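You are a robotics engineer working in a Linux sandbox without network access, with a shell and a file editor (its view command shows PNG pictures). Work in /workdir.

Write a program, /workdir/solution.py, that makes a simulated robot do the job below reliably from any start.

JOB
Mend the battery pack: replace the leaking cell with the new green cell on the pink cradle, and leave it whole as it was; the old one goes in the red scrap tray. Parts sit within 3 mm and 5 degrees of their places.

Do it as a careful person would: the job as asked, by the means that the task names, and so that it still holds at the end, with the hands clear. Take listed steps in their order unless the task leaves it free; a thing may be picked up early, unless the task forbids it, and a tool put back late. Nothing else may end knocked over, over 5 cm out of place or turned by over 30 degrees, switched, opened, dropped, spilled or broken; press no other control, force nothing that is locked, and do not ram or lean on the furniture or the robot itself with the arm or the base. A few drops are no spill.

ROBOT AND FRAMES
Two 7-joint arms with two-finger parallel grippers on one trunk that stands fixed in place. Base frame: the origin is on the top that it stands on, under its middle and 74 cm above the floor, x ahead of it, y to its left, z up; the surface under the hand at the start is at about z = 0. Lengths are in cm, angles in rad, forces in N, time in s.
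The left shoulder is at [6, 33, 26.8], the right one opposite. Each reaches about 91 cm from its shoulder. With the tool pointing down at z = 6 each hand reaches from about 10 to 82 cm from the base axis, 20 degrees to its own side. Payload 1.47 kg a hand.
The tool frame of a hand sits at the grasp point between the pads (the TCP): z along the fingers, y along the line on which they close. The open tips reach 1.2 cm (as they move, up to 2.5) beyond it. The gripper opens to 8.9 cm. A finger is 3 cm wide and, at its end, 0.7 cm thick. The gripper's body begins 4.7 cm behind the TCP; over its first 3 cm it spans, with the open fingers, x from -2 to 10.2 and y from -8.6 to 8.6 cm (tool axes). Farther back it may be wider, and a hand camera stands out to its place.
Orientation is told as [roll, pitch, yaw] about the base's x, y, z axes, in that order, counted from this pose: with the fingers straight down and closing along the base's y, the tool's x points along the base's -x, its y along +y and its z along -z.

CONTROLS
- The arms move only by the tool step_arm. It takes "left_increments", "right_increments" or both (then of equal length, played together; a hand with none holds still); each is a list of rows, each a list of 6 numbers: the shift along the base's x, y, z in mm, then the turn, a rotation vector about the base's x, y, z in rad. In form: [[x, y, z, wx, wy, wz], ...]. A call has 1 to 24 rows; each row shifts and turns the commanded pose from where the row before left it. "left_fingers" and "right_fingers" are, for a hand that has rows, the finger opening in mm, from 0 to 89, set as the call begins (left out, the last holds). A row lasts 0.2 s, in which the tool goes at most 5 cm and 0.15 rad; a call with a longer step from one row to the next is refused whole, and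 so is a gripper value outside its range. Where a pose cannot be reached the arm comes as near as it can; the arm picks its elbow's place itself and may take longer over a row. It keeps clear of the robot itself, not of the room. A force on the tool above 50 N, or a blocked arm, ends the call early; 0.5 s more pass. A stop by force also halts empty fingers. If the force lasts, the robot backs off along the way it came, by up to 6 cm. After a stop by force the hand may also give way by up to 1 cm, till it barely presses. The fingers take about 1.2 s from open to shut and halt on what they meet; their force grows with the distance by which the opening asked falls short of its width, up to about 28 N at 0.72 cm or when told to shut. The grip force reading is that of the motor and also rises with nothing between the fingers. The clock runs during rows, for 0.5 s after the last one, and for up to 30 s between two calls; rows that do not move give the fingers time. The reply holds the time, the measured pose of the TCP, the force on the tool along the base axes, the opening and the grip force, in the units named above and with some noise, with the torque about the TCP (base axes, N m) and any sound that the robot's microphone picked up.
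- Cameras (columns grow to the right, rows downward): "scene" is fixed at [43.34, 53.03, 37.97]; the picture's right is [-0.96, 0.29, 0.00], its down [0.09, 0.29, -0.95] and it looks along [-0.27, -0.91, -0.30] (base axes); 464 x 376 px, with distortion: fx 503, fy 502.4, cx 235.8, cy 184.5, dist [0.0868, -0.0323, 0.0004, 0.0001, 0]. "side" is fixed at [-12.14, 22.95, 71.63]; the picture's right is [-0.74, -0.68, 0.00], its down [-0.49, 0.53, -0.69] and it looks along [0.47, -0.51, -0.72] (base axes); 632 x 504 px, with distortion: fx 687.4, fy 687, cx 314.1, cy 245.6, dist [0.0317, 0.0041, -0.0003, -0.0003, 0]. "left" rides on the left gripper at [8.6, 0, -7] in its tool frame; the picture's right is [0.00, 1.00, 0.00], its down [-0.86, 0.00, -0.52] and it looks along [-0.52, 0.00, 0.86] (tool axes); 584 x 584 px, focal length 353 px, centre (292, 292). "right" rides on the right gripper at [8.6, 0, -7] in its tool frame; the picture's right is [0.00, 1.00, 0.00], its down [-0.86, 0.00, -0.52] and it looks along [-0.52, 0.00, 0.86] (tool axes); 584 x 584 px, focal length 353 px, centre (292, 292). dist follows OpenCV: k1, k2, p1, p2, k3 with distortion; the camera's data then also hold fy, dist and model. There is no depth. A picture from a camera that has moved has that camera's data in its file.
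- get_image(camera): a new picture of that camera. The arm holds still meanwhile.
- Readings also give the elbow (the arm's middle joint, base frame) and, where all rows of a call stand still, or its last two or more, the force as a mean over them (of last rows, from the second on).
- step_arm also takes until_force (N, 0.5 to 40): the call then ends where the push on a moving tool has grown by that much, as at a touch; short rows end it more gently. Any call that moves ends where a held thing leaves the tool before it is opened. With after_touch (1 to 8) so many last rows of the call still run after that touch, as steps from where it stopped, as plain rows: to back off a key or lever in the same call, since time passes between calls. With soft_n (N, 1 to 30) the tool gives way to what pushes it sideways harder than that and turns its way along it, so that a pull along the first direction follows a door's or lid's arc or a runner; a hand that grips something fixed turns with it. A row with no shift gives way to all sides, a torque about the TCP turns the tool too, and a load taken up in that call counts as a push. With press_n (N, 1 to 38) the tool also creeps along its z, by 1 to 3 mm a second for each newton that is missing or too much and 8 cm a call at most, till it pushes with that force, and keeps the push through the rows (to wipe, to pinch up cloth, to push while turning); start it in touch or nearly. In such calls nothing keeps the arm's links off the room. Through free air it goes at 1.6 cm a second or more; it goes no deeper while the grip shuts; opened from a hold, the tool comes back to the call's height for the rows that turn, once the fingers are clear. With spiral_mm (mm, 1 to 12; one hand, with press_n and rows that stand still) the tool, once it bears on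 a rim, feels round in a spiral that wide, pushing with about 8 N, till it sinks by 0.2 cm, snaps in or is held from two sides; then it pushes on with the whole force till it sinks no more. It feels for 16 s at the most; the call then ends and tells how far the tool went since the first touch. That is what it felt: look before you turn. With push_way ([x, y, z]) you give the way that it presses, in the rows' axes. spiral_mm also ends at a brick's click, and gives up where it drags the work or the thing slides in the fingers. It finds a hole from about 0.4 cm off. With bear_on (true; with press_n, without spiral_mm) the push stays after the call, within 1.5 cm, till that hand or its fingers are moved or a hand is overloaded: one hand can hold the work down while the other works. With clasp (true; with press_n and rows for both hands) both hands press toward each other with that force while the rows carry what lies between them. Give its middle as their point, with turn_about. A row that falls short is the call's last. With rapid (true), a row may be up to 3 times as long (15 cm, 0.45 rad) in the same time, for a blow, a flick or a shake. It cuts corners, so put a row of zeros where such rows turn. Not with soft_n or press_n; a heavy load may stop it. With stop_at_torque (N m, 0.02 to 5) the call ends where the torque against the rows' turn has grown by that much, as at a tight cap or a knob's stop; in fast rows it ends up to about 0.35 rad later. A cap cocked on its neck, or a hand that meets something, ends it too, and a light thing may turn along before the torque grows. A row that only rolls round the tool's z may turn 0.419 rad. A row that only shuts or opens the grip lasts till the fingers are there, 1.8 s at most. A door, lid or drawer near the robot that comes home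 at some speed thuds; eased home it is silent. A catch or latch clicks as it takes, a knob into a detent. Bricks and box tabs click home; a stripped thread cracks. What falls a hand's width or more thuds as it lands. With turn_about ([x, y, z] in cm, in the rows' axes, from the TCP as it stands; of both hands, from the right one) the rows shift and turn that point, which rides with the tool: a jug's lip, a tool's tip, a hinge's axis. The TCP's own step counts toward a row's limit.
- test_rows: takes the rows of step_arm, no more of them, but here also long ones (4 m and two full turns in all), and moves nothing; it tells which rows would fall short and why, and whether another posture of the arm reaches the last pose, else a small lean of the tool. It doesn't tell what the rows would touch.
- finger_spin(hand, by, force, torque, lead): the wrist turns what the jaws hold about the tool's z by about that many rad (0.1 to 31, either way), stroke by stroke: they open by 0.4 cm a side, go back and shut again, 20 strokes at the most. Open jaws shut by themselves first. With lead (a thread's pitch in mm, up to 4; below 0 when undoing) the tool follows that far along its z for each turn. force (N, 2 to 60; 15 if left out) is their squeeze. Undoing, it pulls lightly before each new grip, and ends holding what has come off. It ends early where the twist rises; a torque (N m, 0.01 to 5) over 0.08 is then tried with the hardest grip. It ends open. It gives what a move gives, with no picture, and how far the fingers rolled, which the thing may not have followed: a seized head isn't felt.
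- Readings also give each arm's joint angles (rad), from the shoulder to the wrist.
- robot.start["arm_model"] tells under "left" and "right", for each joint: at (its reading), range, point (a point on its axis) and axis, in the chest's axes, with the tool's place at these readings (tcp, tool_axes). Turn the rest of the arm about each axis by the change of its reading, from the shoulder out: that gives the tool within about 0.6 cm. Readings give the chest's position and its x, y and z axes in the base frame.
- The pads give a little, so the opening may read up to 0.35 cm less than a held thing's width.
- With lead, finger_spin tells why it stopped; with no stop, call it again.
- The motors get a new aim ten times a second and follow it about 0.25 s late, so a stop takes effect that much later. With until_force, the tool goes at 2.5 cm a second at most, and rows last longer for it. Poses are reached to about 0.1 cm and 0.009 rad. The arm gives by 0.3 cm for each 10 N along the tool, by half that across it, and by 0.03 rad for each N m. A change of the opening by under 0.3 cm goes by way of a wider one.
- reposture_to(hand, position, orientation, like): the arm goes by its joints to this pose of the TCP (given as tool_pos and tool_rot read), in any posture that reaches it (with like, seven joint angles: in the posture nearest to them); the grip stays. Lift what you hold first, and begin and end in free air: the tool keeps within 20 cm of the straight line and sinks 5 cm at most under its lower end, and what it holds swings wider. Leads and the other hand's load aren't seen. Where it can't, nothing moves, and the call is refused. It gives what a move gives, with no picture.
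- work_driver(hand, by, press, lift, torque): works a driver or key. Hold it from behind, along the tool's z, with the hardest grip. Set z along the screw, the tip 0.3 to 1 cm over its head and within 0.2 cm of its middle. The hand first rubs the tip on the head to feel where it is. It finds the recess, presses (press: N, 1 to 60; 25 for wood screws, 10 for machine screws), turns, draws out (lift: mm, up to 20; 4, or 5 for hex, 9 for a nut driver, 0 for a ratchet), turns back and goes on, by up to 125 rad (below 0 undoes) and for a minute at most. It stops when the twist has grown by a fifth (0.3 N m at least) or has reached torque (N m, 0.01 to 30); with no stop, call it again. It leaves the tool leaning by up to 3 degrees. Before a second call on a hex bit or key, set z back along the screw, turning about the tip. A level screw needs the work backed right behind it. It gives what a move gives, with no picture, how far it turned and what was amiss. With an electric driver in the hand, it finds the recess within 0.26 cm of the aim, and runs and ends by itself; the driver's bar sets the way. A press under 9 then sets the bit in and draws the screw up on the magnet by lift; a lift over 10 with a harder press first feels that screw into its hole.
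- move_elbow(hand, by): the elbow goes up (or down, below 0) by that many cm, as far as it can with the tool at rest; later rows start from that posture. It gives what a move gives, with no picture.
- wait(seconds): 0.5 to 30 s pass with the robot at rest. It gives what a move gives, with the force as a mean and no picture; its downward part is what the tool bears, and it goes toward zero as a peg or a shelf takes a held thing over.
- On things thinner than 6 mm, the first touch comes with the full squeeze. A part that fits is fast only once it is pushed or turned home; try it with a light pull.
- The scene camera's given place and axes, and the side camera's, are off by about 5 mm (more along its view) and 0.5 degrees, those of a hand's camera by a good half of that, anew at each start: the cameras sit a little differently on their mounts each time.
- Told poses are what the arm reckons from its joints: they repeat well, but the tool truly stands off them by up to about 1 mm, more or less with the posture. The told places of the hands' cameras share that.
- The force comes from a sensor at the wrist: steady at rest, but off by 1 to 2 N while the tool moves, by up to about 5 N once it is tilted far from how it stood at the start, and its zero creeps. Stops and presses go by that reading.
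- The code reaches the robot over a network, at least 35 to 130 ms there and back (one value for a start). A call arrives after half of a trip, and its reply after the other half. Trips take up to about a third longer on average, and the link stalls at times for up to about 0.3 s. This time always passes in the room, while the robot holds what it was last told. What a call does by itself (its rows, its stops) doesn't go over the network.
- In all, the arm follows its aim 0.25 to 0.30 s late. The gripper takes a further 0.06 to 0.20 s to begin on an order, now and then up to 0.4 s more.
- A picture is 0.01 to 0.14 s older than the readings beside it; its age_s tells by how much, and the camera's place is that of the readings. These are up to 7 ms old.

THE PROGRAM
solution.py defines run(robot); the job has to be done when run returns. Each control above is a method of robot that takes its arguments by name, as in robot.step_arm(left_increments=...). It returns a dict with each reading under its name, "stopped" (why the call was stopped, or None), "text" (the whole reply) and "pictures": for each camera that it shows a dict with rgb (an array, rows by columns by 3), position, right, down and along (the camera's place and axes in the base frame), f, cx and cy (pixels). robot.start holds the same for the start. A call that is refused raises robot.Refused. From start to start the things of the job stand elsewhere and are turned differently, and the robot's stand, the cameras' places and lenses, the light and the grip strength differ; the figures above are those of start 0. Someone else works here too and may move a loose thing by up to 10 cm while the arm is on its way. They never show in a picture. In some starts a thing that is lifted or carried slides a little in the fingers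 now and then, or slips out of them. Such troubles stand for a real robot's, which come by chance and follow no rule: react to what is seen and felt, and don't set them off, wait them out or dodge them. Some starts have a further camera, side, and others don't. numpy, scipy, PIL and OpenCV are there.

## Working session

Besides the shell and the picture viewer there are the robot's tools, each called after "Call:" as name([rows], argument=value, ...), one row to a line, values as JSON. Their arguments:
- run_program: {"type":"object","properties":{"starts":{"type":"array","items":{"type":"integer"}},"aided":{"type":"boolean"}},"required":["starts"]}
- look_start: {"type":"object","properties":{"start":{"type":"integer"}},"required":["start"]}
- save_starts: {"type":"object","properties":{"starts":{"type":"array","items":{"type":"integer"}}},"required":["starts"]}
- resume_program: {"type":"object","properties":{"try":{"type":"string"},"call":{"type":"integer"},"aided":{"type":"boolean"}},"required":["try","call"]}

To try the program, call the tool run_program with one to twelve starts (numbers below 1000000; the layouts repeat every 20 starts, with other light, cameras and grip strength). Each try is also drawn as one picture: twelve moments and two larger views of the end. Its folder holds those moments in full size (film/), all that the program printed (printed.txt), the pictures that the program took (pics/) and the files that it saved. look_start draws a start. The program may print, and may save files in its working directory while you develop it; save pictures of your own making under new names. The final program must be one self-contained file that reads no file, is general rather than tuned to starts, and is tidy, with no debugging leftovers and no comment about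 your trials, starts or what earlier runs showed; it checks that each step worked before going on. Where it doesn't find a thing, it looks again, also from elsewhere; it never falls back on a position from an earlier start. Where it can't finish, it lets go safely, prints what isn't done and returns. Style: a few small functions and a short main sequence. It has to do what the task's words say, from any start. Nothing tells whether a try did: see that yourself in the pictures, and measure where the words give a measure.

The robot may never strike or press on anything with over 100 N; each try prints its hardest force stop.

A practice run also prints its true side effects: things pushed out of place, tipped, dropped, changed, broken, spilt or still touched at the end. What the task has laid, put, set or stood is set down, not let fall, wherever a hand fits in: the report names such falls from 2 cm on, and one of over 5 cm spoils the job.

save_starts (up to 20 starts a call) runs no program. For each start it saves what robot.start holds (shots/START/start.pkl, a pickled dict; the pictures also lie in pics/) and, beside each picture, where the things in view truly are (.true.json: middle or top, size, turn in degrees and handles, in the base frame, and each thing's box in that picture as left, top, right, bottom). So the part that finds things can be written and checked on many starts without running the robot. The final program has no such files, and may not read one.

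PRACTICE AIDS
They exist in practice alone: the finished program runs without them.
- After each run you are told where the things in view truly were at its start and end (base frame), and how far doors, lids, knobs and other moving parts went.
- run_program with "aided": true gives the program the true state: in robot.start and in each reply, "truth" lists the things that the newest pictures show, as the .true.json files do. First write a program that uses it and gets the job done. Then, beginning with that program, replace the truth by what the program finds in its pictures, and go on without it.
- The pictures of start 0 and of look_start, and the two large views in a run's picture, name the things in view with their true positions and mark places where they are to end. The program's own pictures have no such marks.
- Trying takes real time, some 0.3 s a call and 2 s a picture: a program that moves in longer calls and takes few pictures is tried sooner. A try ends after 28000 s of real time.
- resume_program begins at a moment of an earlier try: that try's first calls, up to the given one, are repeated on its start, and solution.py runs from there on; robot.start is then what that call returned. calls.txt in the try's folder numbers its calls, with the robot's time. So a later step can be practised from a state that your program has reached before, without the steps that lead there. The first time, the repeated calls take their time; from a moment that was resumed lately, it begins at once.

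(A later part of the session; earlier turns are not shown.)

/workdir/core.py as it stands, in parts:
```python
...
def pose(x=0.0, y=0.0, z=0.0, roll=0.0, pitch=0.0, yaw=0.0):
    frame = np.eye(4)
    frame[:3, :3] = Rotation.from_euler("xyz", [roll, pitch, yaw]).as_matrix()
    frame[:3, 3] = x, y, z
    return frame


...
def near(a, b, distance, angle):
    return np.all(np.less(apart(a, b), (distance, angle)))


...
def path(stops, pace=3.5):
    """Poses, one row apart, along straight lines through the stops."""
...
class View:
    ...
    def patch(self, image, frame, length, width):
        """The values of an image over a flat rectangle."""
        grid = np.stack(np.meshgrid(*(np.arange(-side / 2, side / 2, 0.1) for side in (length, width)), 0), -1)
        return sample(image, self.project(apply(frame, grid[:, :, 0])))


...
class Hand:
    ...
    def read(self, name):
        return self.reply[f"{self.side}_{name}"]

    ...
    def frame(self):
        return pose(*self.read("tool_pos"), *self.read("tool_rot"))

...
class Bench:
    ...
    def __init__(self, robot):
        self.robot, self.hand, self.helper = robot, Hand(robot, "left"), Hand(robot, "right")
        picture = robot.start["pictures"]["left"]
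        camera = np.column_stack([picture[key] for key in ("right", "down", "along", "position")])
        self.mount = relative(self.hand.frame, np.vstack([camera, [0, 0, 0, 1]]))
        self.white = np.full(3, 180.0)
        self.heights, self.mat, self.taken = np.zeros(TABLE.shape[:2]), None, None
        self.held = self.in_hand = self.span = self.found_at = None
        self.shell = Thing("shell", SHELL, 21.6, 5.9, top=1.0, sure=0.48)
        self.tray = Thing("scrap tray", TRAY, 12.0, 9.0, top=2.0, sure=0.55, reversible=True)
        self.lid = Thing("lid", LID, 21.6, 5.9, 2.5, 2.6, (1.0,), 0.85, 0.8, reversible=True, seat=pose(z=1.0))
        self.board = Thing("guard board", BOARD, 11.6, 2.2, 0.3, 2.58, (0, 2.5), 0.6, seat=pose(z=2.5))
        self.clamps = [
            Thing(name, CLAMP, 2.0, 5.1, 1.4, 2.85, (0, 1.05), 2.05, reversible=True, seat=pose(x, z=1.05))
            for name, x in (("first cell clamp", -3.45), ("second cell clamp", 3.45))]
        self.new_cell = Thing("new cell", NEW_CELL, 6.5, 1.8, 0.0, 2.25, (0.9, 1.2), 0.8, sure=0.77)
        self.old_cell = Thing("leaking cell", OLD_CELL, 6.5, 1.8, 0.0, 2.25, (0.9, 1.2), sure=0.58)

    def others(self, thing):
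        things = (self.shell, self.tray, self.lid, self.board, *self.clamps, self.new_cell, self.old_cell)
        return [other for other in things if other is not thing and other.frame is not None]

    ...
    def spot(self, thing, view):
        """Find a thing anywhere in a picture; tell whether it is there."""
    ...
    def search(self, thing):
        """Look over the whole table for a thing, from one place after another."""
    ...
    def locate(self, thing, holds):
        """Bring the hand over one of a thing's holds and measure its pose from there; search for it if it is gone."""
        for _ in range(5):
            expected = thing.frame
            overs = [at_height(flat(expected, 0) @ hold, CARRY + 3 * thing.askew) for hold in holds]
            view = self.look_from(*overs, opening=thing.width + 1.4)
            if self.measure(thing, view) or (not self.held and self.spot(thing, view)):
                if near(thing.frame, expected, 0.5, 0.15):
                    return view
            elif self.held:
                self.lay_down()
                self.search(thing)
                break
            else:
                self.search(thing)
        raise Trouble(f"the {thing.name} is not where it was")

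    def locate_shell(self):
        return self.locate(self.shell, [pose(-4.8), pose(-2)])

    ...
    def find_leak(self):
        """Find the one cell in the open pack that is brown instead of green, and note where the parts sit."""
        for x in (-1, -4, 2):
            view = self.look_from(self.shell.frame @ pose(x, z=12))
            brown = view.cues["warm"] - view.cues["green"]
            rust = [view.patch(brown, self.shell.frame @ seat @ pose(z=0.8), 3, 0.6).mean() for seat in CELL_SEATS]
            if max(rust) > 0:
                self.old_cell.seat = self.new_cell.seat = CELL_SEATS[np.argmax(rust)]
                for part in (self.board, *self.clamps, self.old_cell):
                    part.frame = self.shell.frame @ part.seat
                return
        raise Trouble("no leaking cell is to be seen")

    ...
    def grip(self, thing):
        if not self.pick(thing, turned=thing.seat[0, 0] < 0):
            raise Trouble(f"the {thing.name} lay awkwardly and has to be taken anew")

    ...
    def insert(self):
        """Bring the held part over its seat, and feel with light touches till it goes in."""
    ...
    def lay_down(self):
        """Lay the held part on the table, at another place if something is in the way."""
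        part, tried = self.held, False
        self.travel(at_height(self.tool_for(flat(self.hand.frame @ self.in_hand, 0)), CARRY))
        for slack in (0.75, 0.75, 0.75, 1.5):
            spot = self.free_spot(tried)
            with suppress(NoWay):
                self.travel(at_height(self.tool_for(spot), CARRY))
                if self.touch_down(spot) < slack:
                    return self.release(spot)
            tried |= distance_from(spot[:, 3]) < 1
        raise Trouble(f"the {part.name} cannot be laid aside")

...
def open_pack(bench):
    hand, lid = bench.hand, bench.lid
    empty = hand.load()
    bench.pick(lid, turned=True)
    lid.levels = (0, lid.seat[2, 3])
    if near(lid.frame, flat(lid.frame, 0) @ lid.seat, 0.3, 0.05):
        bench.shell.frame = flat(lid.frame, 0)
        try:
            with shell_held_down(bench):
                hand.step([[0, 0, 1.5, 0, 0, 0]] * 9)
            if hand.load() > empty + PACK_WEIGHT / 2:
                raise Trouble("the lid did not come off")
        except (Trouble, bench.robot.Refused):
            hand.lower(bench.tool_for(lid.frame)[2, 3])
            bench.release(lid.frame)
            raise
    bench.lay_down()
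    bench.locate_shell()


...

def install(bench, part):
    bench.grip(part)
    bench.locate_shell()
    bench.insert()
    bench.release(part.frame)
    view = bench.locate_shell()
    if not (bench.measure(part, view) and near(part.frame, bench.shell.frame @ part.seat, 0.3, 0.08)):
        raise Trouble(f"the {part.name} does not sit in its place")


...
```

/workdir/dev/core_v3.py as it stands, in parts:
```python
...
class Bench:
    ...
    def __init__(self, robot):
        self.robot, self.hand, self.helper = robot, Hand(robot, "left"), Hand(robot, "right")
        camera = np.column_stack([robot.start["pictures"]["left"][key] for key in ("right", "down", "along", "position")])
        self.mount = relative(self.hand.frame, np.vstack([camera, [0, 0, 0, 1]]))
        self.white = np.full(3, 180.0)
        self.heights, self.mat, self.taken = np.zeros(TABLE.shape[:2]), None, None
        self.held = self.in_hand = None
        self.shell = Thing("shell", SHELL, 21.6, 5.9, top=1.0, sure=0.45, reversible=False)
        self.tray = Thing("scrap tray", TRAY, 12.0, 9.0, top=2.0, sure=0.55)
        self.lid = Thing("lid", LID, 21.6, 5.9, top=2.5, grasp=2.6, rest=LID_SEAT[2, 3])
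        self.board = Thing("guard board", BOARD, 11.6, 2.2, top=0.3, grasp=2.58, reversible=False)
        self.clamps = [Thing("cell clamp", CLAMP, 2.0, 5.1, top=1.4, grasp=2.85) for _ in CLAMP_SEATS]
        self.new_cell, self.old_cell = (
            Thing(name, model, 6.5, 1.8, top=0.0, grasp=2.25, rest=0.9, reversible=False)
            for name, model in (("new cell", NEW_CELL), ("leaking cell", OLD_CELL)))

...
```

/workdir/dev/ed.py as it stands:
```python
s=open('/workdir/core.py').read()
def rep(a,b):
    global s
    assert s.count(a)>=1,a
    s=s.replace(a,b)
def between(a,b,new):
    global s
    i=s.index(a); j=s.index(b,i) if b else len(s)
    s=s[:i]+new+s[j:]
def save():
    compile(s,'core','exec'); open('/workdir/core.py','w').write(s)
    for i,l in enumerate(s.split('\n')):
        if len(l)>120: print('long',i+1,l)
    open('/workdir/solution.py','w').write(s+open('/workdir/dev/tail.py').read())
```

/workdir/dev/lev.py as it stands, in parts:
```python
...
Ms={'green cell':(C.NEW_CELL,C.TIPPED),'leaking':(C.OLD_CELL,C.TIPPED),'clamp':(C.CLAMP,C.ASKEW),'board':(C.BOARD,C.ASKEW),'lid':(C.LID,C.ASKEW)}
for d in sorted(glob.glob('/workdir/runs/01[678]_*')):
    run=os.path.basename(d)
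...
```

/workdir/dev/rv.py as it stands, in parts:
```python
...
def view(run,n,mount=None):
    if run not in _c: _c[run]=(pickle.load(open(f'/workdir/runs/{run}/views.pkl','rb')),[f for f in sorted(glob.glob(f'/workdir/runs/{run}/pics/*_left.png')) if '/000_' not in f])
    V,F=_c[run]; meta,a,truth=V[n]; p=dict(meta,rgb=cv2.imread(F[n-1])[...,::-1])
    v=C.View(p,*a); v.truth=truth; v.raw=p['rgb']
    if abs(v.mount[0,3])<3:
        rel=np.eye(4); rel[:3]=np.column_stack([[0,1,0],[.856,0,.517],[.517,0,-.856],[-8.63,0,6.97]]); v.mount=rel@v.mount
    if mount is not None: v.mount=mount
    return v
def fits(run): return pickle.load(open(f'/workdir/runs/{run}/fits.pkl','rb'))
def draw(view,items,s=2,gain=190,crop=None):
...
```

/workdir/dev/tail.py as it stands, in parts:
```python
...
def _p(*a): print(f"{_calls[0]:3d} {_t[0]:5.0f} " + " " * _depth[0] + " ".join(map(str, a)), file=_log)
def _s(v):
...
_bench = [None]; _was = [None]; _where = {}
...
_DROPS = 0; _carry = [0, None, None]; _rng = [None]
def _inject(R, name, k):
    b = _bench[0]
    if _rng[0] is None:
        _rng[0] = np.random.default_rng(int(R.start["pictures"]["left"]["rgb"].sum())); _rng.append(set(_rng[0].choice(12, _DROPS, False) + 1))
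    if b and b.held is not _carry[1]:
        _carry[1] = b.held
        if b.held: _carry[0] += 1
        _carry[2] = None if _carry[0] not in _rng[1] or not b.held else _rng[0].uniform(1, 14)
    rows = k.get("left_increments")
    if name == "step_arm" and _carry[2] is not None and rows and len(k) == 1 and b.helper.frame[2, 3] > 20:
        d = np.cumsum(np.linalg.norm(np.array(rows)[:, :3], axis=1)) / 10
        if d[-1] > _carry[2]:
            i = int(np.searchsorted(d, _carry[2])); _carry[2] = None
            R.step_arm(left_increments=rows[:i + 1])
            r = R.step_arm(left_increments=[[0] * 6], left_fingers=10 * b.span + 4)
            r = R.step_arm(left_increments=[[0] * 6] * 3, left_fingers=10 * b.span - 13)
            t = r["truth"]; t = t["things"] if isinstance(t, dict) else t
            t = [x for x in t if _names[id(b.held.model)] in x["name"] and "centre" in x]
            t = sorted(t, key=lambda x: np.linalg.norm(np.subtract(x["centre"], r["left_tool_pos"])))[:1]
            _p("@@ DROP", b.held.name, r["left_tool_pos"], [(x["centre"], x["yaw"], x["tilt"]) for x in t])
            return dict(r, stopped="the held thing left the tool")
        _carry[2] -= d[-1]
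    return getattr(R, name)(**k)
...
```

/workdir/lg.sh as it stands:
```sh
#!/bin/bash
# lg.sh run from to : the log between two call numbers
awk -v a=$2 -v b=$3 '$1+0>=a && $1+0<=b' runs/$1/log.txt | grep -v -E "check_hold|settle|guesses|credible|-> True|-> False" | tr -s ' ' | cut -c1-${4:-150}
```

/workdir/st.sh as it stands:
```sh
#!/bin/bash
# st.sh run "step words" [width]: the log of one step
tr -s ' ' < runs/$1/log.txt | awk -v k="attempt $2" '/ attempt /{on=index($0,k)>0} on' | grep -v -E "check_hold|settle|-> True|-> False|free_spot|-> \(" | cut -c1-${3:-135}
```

```bash
cd /workdir && python3 - <<'E'
t=open('/workdir/dev/tail.py').read()
t=t.replace('''def _inject(R, name, k):
    b = _bench[0]
''','''_FAKE = 1; _fake = []
def _fakemove(R, name):
    b = _bench[0]
    if not _fake: _fake.extend([np.random.default_rng(int(R.start["pictures"]["left"]["rgb"].sum())), 0]); _fake[1] = _fake[0].integers(30, 110)
    if name == "step_arm" and _calls[0] > _fake[1] and b.hand.frame[2, 3] < 5 and b.found_at is not None and any(f.name == "rise" for f in traceback.extract_stack()):
        g = _fake[0]; _fake[1] = _calls[0] + g.integers(70, 130); S = b.shell.frame
        D = S @ pose(g.uniform(-5, 5), g.uniform(-4, 4), yaw=g.uniform(-.3, .3)) @ np.linalg.inv(S)
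        for t in b.others(b.held):
            if t is b.shell or t.seat is not None and near(t.frame, S @ t.seat, .6, 4): t.frame = D @ t.frame
        _p("@@ FAKE", _s(b.shell.frame), b.held and b.held.name)
def _inject(R, name, k):
    b = _bench[0]
    if _FAKE: _fakemove(R, name)
''')
open('/workdir/dev/tail.py','w').write(t)
import sys; sys.path.insert(0,'/workdir/dev')
from ed import *
rep("(0.75, 0.75, 0.75, 1.5)","(0.9, 0.9, 0.9, 1.5)")
rep('''    bench.lay_down()
    bench.locate_shell()
''','''    bench.lay_down()
''')
rep('''        for x in (-1, -4, 2):
''','''        self.locate_shell()
        for x in (-1, -4, 2):
''')
save()
E
```

```text
(no output)
```

Call:
run_program(starts=[82,84,87,88,81,90], aided=true)

```text
start 82: the program ran to its end; ended at 620 s after 556 calls; force stops 0; side effects: none; picture: runs/022_start82/film.png
truly, at the start (base frame, cm): green cell middle [13.7, -15.0, 0.9], turned -147.0 degrees; battery pack lid middle [28.3, -11.0, 2.2], turned -90.0 degrees; scrap top [38.5, -19.0, 0.4], turned -79.0 degrees; copier memory module middle [44.3, 15.9, 2.3], turned -90.0 degrees; black power module middle [34.8, 17.4, 2.7], turned -90.0 degrees; pink cradle middle [28.3, 6.2, 0.5], turned 0.0 degrees; knurled thumb nut middle [27.8, 15.2, 2.4], turned 90.0 degrees; copier memory module middle [44.3, 19.9, 2.3], turned -90.0 degrees; battery leaflet middle [56.4, -16.6, 13.3], turned -88.0 degrees; parts rack middle [37.3, 20.4, 0.9], turned -90.0 degrees; knurled thumb nut middle [27.8, 20.7, 2.4], turned 90.0 degrees; square case fan middle [44.3, 24.9, 3.4], turned -90.0 degrees; gold heat sink middle [34.8, 24.4, 2.8], turned -90.0 degrees; battery pack shell middle [28.3, -12.3, 1.5], turned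 -90.0 degrees; red scrap tray middle [38.5, -19.0, 1.1], turned -79.0 degrees; purple boot stick middle [27.8, 25.4, 3.3], turned -90.0 degrees
truly, at the end (base frame, cm): green cell middle [26.5, -3.7, 1.2], turned -89.0 degrees; green cell middle [26.6, -10.7, 1.2], turned -90.0 degrees; green cell middle [26.4, -17.6, 1.2], turned -90.0 degrees; green cell middle [29.9, -3.7, 1.2], turned 90.0 degrees; green cell middle [29.9, -10.7, 1.2], turned 90.0 degrees; green cell middle [29.9, -17.5, 1.2], turned 90.0 degrees; white cell clamp middle [22.2, -23.0, 0.7], turned 11.0 degrees; white cell clamp middle [28.2, -14.1, 1.8], turned -90.0 degrees; blue guard board middle [35.6, -5.3, 0.3], turned -90.0 degrees; battery pack lid middle [20.3, -2.1, 1.3], turned -92.0 degrees; leaking cell middle [38.5, -19.1, 1.3], turned -90.0 degrees; scrap top [38.5, -19.0, 0.4], turned -79.0 degrees; battery pack shell middle [28.2, -11.9, 1.5], turned -90.0 degrees; red scrap tray middle [38.5, -19.0, 1.1], turned -79.0 degrees; battery leaflet middle [56.4, -16.6, 13.3], turned -88.0 degrees; pink cradle middle [28.3, 6.2, 0.5], turned 0.0 degrees
Setback: the shell is not where it was
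Setback: the shell is not where it was
Setback: the shell is not where it was
Setback: the first cell clamp does not go into its place
Setback: the shell is not where it was
Setback: the first cell clamp does not go into its place
Setback: the first cell clamp does not go into its place
Setback: the shell is not where it was
Not done: put in the first cell clamp; put in the guard board; close the pack

start 84: the program ran to its end; ended at 424 s after 375 calls; force stops 0; side effects: none; picture: runs/022_start84/film.png
truly, at the start (base frame, cm): green cell middle [36.5, -10.4, 0.9], turned 134.0 degrees; battery pack lid middle [28.3, -11.0, 2.2], turned -90.0 degrees; scrap top [29.8, -33.2, 0.4], turned 0.0 degrees; battery leaflet middle [53.9, -17.2, 13.3], turned -87.0 degrees; red scrap tray middle [29.8, -33.2, 1.1], turned 0.0 degrees; battery pack shell middle [28.3, -12.3, 1.5], turned -90.0 degrees; pink cradle middle [28.3, 6.2, 0.5], turned 0.0 degrees; copier memory module middle [44.3, 15.9, 2.3], turned -90.0 degrees; black power module middle [34.8, 17.4, 2.7], turned -90.0 degrees; knurled thumb nut middle [27.8, 15.2, 2.4], turned 90.0 degrees; copier memory module middle [44.3, 19.9, 2.3], turned -90.0 degrees; parts rack middle [37.3, 20.4, 0.9], turned -90.0 degrees; knurled thumb nut middle [27.8, 20.7, 2.4], turned 90.0 degrees; gold heat sink middle [34.8, 24.4, 2.8], turned -90.0 degrees; square case fan middle [44.3, 24.9, 3.4], turned -90.0 degrees
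truly, at the end (base frame, cm): green cell middle [26.7, -11.1, 1.2], turned -90.0 degrees; battery pack lid middle [28.3, -11.1, 2.2], turned -90.0 degrees; leaking cell middle [29.7, -33.1, 1.3], turned -90.0 degrees; scrap top [29.8, -33.2, 0.4], turned 0.0 degrees; battery pack shell middle [28.3, -12.4, 1.5], turned -90.0 degrees; red scrap tray middle [29.8, -33.2, 1.1], turned 0.0 degrees; battery leaflet middle [53.9, -17.2, 13.3], turned -87.0 degrees; pink cradle middle [28.3, 6.2, 0.5], turned 0.0 degrees; knurled thumb nut middle [27.8, 15.2, 2.4], turned 90.0 degrees
Setback: the leaking cell lay awkwardly and has to be taken anew
Setback: the shell is not where it was
Setback: the shell is not where it was
The pack is mended.

start 87: the program ran to its end; ended at 441 s after 378 calls; force stops 0; side effects: none; picture: runs/022_start87/film.png
truly, at the start (base frame, cm): green cell middle [40.7, -11.1, 0.9], turned -113.0 degrees; battery pack lid middle [28.3, -16.0, 2.2], turned -90.0 degrees; scrap top [38.3, -24.0, 0.4], turned -98.0 degrees; battery leaflet middle [57.3, -16.4, 13.3], turned -90.0 degrees; copier memory module middle [44.3, 10.9, 2.3], turned -90.0 degrees; copier memory module middle [44.3, 14.9, 2.3], turned -90.0 degrees; black power module middle [34.8, 12.4, 2.7], turned -90.0 degrees; pink cradle middle [28.3, 1.2, 0.5], turned 0.0 degrees; parts rack middle [37.3, 15.4, 0.9], turned -90.0 degrees; square case fan middle [44.3, 19.9, 3.4], turned -90.0 degrees; knurled thumb nut middle [27.8, 10.2, 2.4], turned 90.0 degrees; red scrap tray middle [38.3, -24.0, 1.1], turned -98.0 degrees; battery pack shell middle [28.3, -17.3, 1.5], turned -90.0 degrees; gold heat sink middle [34.8, 19.4, 2.8],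 turned -90.0 degrees; knurled thumb nut middle [27.8, 15.7, 2.4], turned 90.0 degrees; purple boot stick middle [27.8, 20.4, 3.3], turned -90.0 degrees
truly, at the end (base frame, cm): green cell middle [26.5, -16.1, 1.2], turned -90.0 degrees; battery pack lid middle [28.2, -16.1, 2.2], turned -90.0 degrees; leaking cell middle [38.2, -24.0, 1.3], turned -90.0 degrees; scrap top [38.3, -24.0, 0.4], turned -98.0 degrees; battery pack shell middle [28.2, -17.4, 1.5], turned -90.0 degrees; red scrap tray middle [38.3, -24.0, 1.1], turned -98.0 degrees; pink cradle middle [28.3, 1.2, 0.5], turned 0.0 degrees; battery leaflet middle [57.3, -16.4, 13.3], turned -90.0 degrees; knurled thumb nut middle [27.8, 10.2, 2.4], turned 90.0 degrees; black power module middle [34.8, 12.4, 2.7], turned -90.0 degrees
Setback: the leaking cell lay awkwardly and has to be taken anew
Setback: the shell is not where it was
Setback: the shell is not where it was
The pack is mended.

start 88: the program ran to its end; ended at 391 s after 342 calls; force stops 0; side effects: none; picture: runs/022_start88/film.png
truly, at the start (base frame, cm): green cell middle [35.2, -14.1, 0.9], turned -157.0 degrees; battery pack lid middle [23.3, -11.0, 2.2], turned -90.0 degrees; scrap top [24.8, -33.2, 0.4], turned 0.0 degrees; red scrap tray middle [24.8, -33.2, 1.1], turned 0.0 degrees; battery leaflet middle [54.0, -16.1, 13.3], turned -101.0 degrees; battery pack shell middle [23.3, -12.3, 1.5], turned -90.0 degrees; copier memory module middle [39.3, 15.9, 2.3], turned -90.0 degrees; pink cradle middle [23.3, 6.2, 0.5], turned 0.0 degrees; black power module middle [29.8, 17.4, 2.7], turned -90.0 degrees; copier memory module middle [39.3, 19.9, 2.3], turned -90.0 degrees; knurled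 thumb nut middle [22.8, 15.2, 2.4], turned 90.0 degrees; parts rack middle [32.3, 20.4, 0.9], turned -90.0 degrees; square case fan middle [39.3, 24.9, 3.4], turned -90.0 degrees
truly, at the end (base frame, cm): green cell middle [21.9, -11.0, 1.2], turned -90.0 degrees; battery pack lid middle [23.5, -10.9, 2.2], turned -90.0 degrees; leaking cell middle [24.8, -33.3, 1.3], turned -90.0 degrees; scrap top [24.8, -33.2, 0.4], turned 0.0 degrees; battery pack shell middle [23.5, -12.2, 1.5], turned -90.0 degrees; red scrap tray middle [24.8, -33.2, 1.1], turned 0.0 degrees; battery leaflet middle [54.0, -16.1, 13.3], turned -101.0 degrees; pink cradle middle [23.3, 6.2, 0.5], turned 0.0 degrees
Setback: the leaking cell lay awkwardly and has to be taken anew
Setback: the shell is not where it was
The pack is mended.

start 81: the program ran to its end; ended at 582 s after 477 calls; force stops 0; side effects: none; picture: runs/022_start81/film.png
truly, at the start (base frame, cm): green cell middle [30.2, -19.1, 0.9], turned 145.0 degrees; battery pack lid middle [18.3, -16.0, 2.2], turned -90.0 degrees; scrap top [19.8, -38.2, 0.4], turned 0.0 degrees; battery leaflet middle [47.2, -24.4, 13.3], turned -91.0 degrees; red scrap tray middle [19.8, -38.2, 1.1], turned 0.0 degrees; copier memory module middle [34.3, 10.9, 2.3], turned -90.0 degrees; copier memory module middle [34.3, 14.9, 2.3], turned -90.0 degrees; battery pack shell middle [18.3, -17.3, 1.5], turned -90.0 degrees; square case fan middle [34.3, 19.9, 3.4], turned -90.0 degrees; black power module middle [24.8, 12.4, 2.7], turned -90.0 degrees; parts rack middle [27.3, 15.4, 0.9], turned -90.0 degrees; gold heat sink middle [24.8, 19.4, 2.8], turned -90.0 degrees; pink cradle middle [18.3, 1.2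, 0.5], turned 0.0 degrees; knurled thumb nut middle [17.8, 10.2, 2.4], turned 90.0 degrees
truly, at the end (base frame, cm): green cell middle [16.6, -16.0, 1.2], turned -90.0 degrees; battery pack lid middle [18.3, -16.0, 2.2], turned -90.0 degrees; leaking cell middle [19.8, -38.0, 1.3], turned -90.0 degrees; scrap top [19.8, -38.2, 0.4], turned 0.0 degrees; battery pack shell middle [18.3, -17.3, 1.5], turned -90.0 degrees; battery leaflet middle [47.2, -24.4, 13.3], turned -91.0 degrees; red scrap tray middle [19.8, -38.2, 1.1], turned 0.0 degrees; pink cradle middle [18.3, 1.2, 0.5], turned 0.0 degrees; knurled thumb nut middle [17.8, 10.2, 2.4], turned 90.0 degrees; copier memory module middle [34.3, 10.9, 2.3], turned -90.0 degrees; black power module middle [24.8, 12.4, 2.7], turned -90.0 degrees
Setback: the leaking cell lay awkwardly and has to be taken anew
Setback: the left hand did not get where it should: stopped in row 11 (left hand): the held thing left the tool; the commanded pose is now the measured one
Setback: the shell is not where it was
Setback: the shell is not where it was
Setback: the guard board lay awkwardly and has to be taken anew
Setback: the shell is not where it was
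The pack is mended.

start 90: the program ran to its end; ended at 446 s after 387 calls; force stops 0; side effects: none; picture: runs/022_start90/film.png
truly, at the start (base frame, cm): green cell middle [34.1, -17.0, 0.9], turned 47.0 degrees; battery pack lid middle [23.3, -16.0, 2.2], turned -90.0 degrees; scrap top [24.8, -38.2, 0.4], turned 0.0 degrees; battery leaflet middle [51.3, -17.6, 13.3], turned -88.0 degrees; copier memory module middle [39.3, 10.9, 2.3], turned -90.0 degrees; copier memory module middle [39.3, 14.9, 2.3], turned -90.0 degrees; red scrap tray middle [24.8, -38.2, 1.1], turned 0.0 degrees; black power module middle [29.8, 12.4, 2.7], turned -90.0 degrees; square case fan middle [39.3, 19.9, 3.4], turned -90.0 degrees; pink cradle middle [23.3, 1.2, 0.5], turned 0.0 degrees; parts rack middle [32.3, 15.4, 0.9], turned -90.0 degrees; battery pack shell middle [23.3, -17.3, 1.5], turned -90.0 degrees; knurled thumb nut middle [22.8, 10.2, 2.4], turned 90.0 degrees; gold heat sink middle [29.8, 19.4, 2.8], turned -90.0 degrees; knurled thumb nut middle [22.8, 15.7, 2.4], turned 90.0 degrees
truly, at the end (base frame, cm): green cell middle [34.5, -17.3, 0.9], turned 49.0 degrees; battery pack lid middle [23.3, -16.2, 2.2], turned -91.0 degrees; leaking cell middle [24.8, -38.3, 1.3], turned 0.0 degrees; scrap top [24.8, -38.2, 0.4], turned 0.0 degrees; battery pack shell middle [23.3, -17.5, 1.5], turned -90.0 degrees; battery leaflet middle [51.3, -17.6, 13.3], turned -88.0 degrees; red scrap tray middle [24.8, -38.2, 1.1], turned 0.0 degrees; pink cradle middle [23.3, 1.2, 0.5], turned 0.0 degrees; knurled thumb nut middle [22.8, 10.2, 2.4], turned 90.0 degrees; black power module middle [29.8, 12.4, 2.7], turned -90.0 degrees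; copier memory module middle [39.3, 10.9, 2.3], turned -90.0 degrees
Setback: the left hand did not get where it should: stopped in row 1 (left hand): the held thing left the tool; the commanded pose is now the measured one
Setback: the shell is not where it was
Setback: the shell is not where it was
The pack is mended.
```

```bash
cd /workdir && ./st.sh 022_start90 "install new" 120 | grep -E "fit|FAKE|##" | head -9; grep FAKE runs/022_start90/log.txt | tr -s ' '; echo; ./st.sh 022_start82 "install first" 125 | grep -E "fit.*shell|FAKE|##|!!|MOVED" | head -30
```

```text
172 217 fit v27 green cell 0.95 (34.09 -17.07 0.90|0.000 0.000 0.821) err [-0.01 -0.07 0. ] yaw 47.0 tilt 0
172 217 fit v27 green cell 0.81 (34.21 -16.96 1.20|0.000 0.000 0.823) err [0.11 0.04 0.3 ] yaw 47.0 tilt 0
177 223 fit v28 green cell 0.68 (34.12 -17.04 0.90|0.004 0.000 0.819) err [ 0.02 -0.04 -0. ] yaw 47.0 tilt 0 dx 0.04
180 226 ## step_arm stopped in row 1 (left hand): the held thing left the tool; the commanded pose is now the measured o
186 230 fit v29 green cell 0.99 (20.98 -9.11 0.90|0.000 0.000 4.717) err [-0.42 -0.01 -0.3 ] yaw -90.0 tilt 8
190 239 fit v30 green cell 0.68 (21.46 -8.90 0.90|0.000 0.000 4.704) err [ 0.06 0.2 -0.3 ] yaw -90.0 tilt 8
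190 239 fit v30 green cell 0.95 (21.45 -9.07 1.20|0.000 0.000 4.704) err [0.05 0.03 0. ] yaw -90.0 tilt 8
194 241 fit v31 green cell 0.74 (21.43 -8.89 0.90|0.000 0.000 4.712) err [ 0.03 0.21 -0.3 ] yaw -90.0 tilt 8
194 241 fit v31 green cell 0.93 (21.43 -9.05 1.20|0.000 0.000 4.709) err [0.03 0.05 0. ] yaw -90.0 tilt 8
 94 118 @@ FAKE (25.94 -13.98 0.00|0.000 0.000 1.862) None
200 247 @@ FAKE (27.62 -9.68 0.00|0.000 0.000 1.611) new cell
308 363 @@ FAKE (25.56 -18.56 0.00|0.000 0.000 1.722) guard board

246 281 fit v41 shell 0.62 (28.29 -11.05 0.00|0.000 0.000 1.575) err [-0.01 -0.05 -0. ] yaw -90.0 tilt 0
257 292 @@ FAKE (31.49 -13.91 0.00|0.000 0.000 1.410) None
261 295 fit v43 shell 0.08 (31.90 -13.99 0.00|0.000 0.000 1.332) err [ 3.29 -2.96 -0. ] yaw -90.0 tilt 0
261 295 fit v43 shell 0.59 (28.29 -11.95 0.00|0.000 0.000 4.716) err [-0.01 1.65 0. ] yaw -90.0 tilt 0
265 302 fit v44 shell 0.36 (28.29 -11.81 0.00|0.000 0.000 4.716) err [-0.01 1.79 -0. ] yaw -90.0 tilt 0
265 302 fit v44 shell 0.58 (28.30 -11.94 0.00|0.000 0.000 1.575) err [ 0. -0.94 -0. ] yaw -90.0 tilt 0
269 309 fit v45 shell 0.44 (28.28 -12.21 0.00|0.000 0.000 1.575) err [-0.01 -1.21 -0. ] yaw -90.0 tilt 0
269 309 fit v45 shell 0.50 (28.28 -12.21 0.00|0.000 0.000 4.718) err [-0.02 1.39 0. ] yaw -90.0 tilt 0
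273 316 fit v46 shell 0.40 (28.30 -11.78 0.00|0.000 0.000 4.715) err [-0. 1.82 -0. ] yaw -90.0 tilt 0
273 316 fit v46 shell 0.58 (28.30 -11.78 0.00|0.000 0.000 1.574) err [ 0.01 -0.78 -0. ] yaw -90.0 tilt 0
277 322 fit v47 shell 0.43 (28.29 -12.21 0.00|0.000 0.000 1.574) err [-0.01 -1.21 -0. ] yaw -90.0 tilt 0
277 322 fit v47 shell 0.51 (28.28 -12.21 0.00|0.000 0.000 4.716) err [-0.02 1.39 -0. ] yaw -90.0 tilt 0
304 352 fit v53 shell 0.38 (28.28 -11.72 0.00|0.000 0.000 4.715) err [-0.02 1.88 -0. ] yaw -90.0 tilt 0
316 370 fit v54 shell 0.81 (28.34 -11.04 0.00|0.000 0.000 1.575) err [ 0.05 -0.04 -0. ] yaw -90.0 tilt 0
331 391 fit v57 shell 0.63 (28.26 -11.01 0.00|0.000 0.000 1.575) err [-0.04 -0.01 -0. ] yaw -90.0 tilt 0
369 423 !! Trouble('the first cell clamp does not go into its place')
388 444 @@ FAKE (31.08 -10.91 0.00|0.000 0.000 1.832) first cell clamp
392 450 fit v68 shell 0.15 (30.35 -9.36 0.00|0.000 0.000 1.806) err [ 2.45 1.57 -0. ] yaw -90.0 tilt 0
407 469 fit v69 shell 0.84 (28.29 -10.87 0.00|0.000 0.000 1.573) err [0.09 0.03 0. ] yaw -90.0 tilt 0
421 483 fit v72 shell 0.63 (28.26 -10.87 0.00|0.000 0.000 1.572) err [ 0.06 0.03 -0. ] yaw -90.0 tilt 0
459 514 !! Trouble('the first cell clamp does not go into its place')
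482 541 fit v83 shell 0.62 (28.23 -10.78 0.00|0.000 0.000 1.570) err [ 0.03 0.02 -0. ] yaw -90.0 tilt 0
493 550 @@ MOVED battery pack shell [ 28.3 -12.3 1.5] [ 28.2 -11.9 1.5] -90.0 0
516 570 !! Trouble('the first cell clamp does not go into its place')
524 581 @@ FAKE (31.51 -11.06 0.00|0.000 0.000 1.761) None
539 596 fit v94 shell 0.12 (31.29 -10.49 0.00|0.000 0.000 1.715) err [ 3.28 0.13 -0. ] yaw -90.0 tilt 0
554 618 fit v95 shell 0.83 (28.30 -10.72 0.00|0.000 0.000 1.573) err [ 0.1 -0.12 -0. ] yaw -90.0 tilt 0
```

```bash
cd /workdir && ./lg.sh 022_start82 236 257 130 | grep -v -E "touch_down|release" | head -12; echo; ./lg.sh 022_start82 304 369 130 | grep -v -E "touch_down|release|free_|search|spot" | head -24
```

```text
236 270 fit v39 clamp 0.88 (21.91 -18.45 0.00|0.000 0.000 3.145) err [ 0.01 0.05 -0. ] yaw 0.0 tilt 0
236 270 pinch first cell clamp (0.00 0.00 2.85|0.000 0.000 0.000) 5.10
241 276 fit v40 clamp 0.65 (21.94 -18.40 0.00|0.000 -0.001 3.140) err [0.04 0. 0. ] yaw 0.0 tilt 0 dx 0.08
241 276 in_hand (0.04 -0.00 -2.96|-0.000 0.002 0.000) 5.08
246 281 fit v41 shell 0.62 (28.29 -11.05 0.00|0.000 0.000 1.575) err [-0.01 -0.05 -0. ] yaw -90.0 tilt 0
246 281 insert 
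254 287 fit v42 clamp 0.70 (28.23 -14.36 3.36|-0.005 -0.002 1.569) err [ 0.03 0.04 -0.04] yaw -90.0 tilt 0 dx 0.02
255 290 -> 0.00 ctl [-0.03 0.05]
257 292 @@ FAKE (31.49 -13.91 0.00|0.000 0.000 1.410) None

304 352 fit v53 shell 0.38 (28.28 -11.72 0.00|0.000 0.000 4.715) err [-0.02 1.88 -0. ] yaw -90.0 tilt 0
304 352 lay_down 
306 353 -> (41.80 -7.60 0.00|0.000 0.000 4.716)
309 360 -> 0.16 ctl [ 0.03 -0.05]
316 370 fit v54 shell 0.81 (28.34 -11.04 0.00|0.000 0.000 1.575) err [ 0.05 -0.04 -0. ] yaw -90.0 tilt 0
321 378 fit v55 clamp 0.88 (41.83 -7.66 0.00|0.000 0.000 4.722) err [ 0.03 0.04 -0. ] yaw 90.0 tilt 0
321 378 pinch first cell clamp (0.00 0.00 2.85|0.000 0.000 0.000) 5.10
326 384 fit v56 clamp 0.73 (41.86 -7.66 0.03|0.002 -0.000 4.724) err [0.05 0.04 0.03] yaw 90.0 tilt 0 dx -0.01
326 384 in_hand (-0.02 0.00 -2.81|-0.000 -0.002 0.000) 5.08
331 391 fit v57 shell 0.63 (28.26 -11.01 0.00|0.000 0.000 1.575) err [-0.04 -0.01 -0. ] yaw -90.0 tilt 0
331 391 insert 
335 393 fit v58 clamp 0.39 (28.29 -14.34 3.33|0.004 -0.004 1.576) err [-0.01 0.05 0.03] yaw -90.0 tilt 0 dx 0.02
336 395 -> 1.47 ctl [ 0.01 -0.05]
341 398 fit v59 clamp 0.39 (28.31 -14.27 3.32|0.004 -0.002 1.576) err [0.01 0.03 0.02] yaw -90.0 tilt 0 dx 0.02
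342 400 -> 1.46 ctl [-0. -0.13]
346 403 fit v60 clamp 0.39 (28.27 -14.50 3.32|0.004 -0.002 1.576) err [ 0.07 -0. 0.02] yaw -90.0 tilt 0 dx 0.02
347 404 -> 1.96 ctl [-0.04 -0.05]
351 407 fit v61 clamp 0.41 (28.17 -14.42 3.34|0.004 -0.004 1.576) err [ 0.07 -0.02 0.04] yaw -90.0 tilt 0 dx 0.03
352 409 -> 1.48 ctl [ 0.02 -0.09]
357 412 fit v62 clamp 0.41 (28.34 -14.39 3.32|0.004 -0.002 1.576) err [0.04 0.01 0.02] yaw -90.0 tilt 0 dx 0.02
358 414 -> 1.47 ctl [-0.06 -0.08]
360 414 fit v63 clamp 0.40 (28.28 -14.33 3.33|0.004 -0.002 1.576) err [-0.02 0.07 0.03] yaw -90.0 tilt 0 dx 0.02
361 416 -> 1.46 ctl [0.02 0.05]
364 418 fit v64 clamp 0.39 (28.26 -14.24 3.35|0.004 -0.002 1.576) err [0.06 0.06 0.05] yaw -90.0 tilt 0 dx 0.02
```

```bash
cd /workdir && python3 - <<'E'
import sys; sys.path.insert(0,'/workdir/dev')
from ed import *
rep("(not self.held and self.spot(thing, view))","(thing is not self.shell and self.spot(thing, view))")
rep('''def install(bench, part):
    bench.grip(part)
''','''def install(bench, part):
    if part is bench.new_cell:
        bench.locate_shell()  # so that no cell of the pack is taken for the new one
    bench.grip(part)
''')
save()
import glob,re,numpy as np
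ok=[];bad=[]
for f in glob.glob('runs/01[4678]_*/log.txt')+glob.glob('runs/02*/log.txt'):
    for l in open(f):
        m=re.search(r'fit v\d+ shell ([\d.]+) .*err \[\s*(\S+)\s+(\S+)',l)
        if m: (ok if np.hypot(float(m[2]),float(m[3]))<.3 else bad).append(float(m[1]))
print(len(ok),sorted(ok)[:12],sorted(bad)[-14:])
E
```

```text
602 [0.51, 0.51, 0.52, 0.53, 0.53, 0.53, 0.53, 0.54, 0.54, 0.54, 0.54, 0.54] [0.18, 0.2, 0.32, 0.36, 0.38, 0.38, 0.4, 0.43, 0.44, 0.5, 0.51, 0.58, 0.58, 0.59]
```

```bash
cd /workdir && python3 - <<'E'
import sys; sys.path.insert(0,'/workdir/dev')
from ed import rep,save
rep("sure=0.48","sure=0.45"); save()
from rv import *
import os,re
full=[];empty=[];leak=[];green=[]
for d in sorted(glob.glob('runs/01[678]_*')+glob.glob('runs/02*')):
    run=os.path.basename(d)
    if not os.path.exists(d+'/fits.pkl'): continue
    F=fits(run)
    for n,name,sh,T in F:
        if name=='red scrap':
            v=view(run,n); b=(v.patch(v.cues['warm']-v.cues['red'],T@C.pose(z=1.8),11,8)>0).mean()
            t=[x for x in v.truth if 'leaking' in x['name'] and 'centre' in x and np.linalg.norm(T[:2,3]-x['centre'][:2])<3]
            (full if t else empty).append(round(float(b),3))
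    n,_,_,T=[f for f in F if f[1]=='shell' and f[2]>.48][0]
    v=view(run,n+1); br=v.cues['warm']-v.cues['green']
    r=sorted(v.patch(br,T@s@C.pose(z=.8),3,.6).mean() for s in C.CELL_SEATS); leak.append(round(float(r[-1]),2)); green.append(round(float(r[-2]),2))
print(len(full),sorted(full)[:8],np.median(full),sorted(empty)[-6:]); print(sorted(leak)[:6],np.median(leak),sorted(green)[-4:])
E
```

```text
45 [0.101, 0.103, 0.103, 0.104, 0.104, 0.104, 0.105, 0.105] 0.106 [0.0, 0.0, 0.0, 0.0, 0.0, 0.0]
[0.18, 0.19, 0.19, 0.19, 0.19, 0.2] 0.24 [-0.3, -0.29, -0.29, -0.28]
```

```bash
cd /workdir && cp core.py dev/core_v6.py && cp core.py solution.py && (python3 -m pyflakes solution.py 2>&1 | head -5); python3 - <<'E'
import re,ast
s=open('/workdir/solution.py').read(); t=ast.parse(s)
names=[n.name for n in ast.walk(t) if isinstance(n,(ast.FunctionDef,ast.ClassDef))]+[x.id for n in t.body if isinstance(n,ast.Assign) for x in n.targets if isinstance(x,ast.Name)]
print('unused',[n for n in names if len(re.findall(r'\b'+n+r'\b',s))<2])
print('lines',s.count('\n'),'longest fn',sorted([(n.end_lineno-n.lineno+1,n.name) for n in ast.walk(t) if isinstance(n,ast.FunctionDef)])[-6:])
print([l for l in s.split('\n') if re.search(r'truth|open\(|pickle|trial|debug|TODO',l)])
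E
```

```text
python3.13: No module named pyflakes
unused ['run']
lines 882 longest fn [(17, 'run'), (18, 'pinch'), (19, 'close_pack'), (22, 'candidates'), (23, 'free_spot'), (29, 'calibrate')]
[]
```

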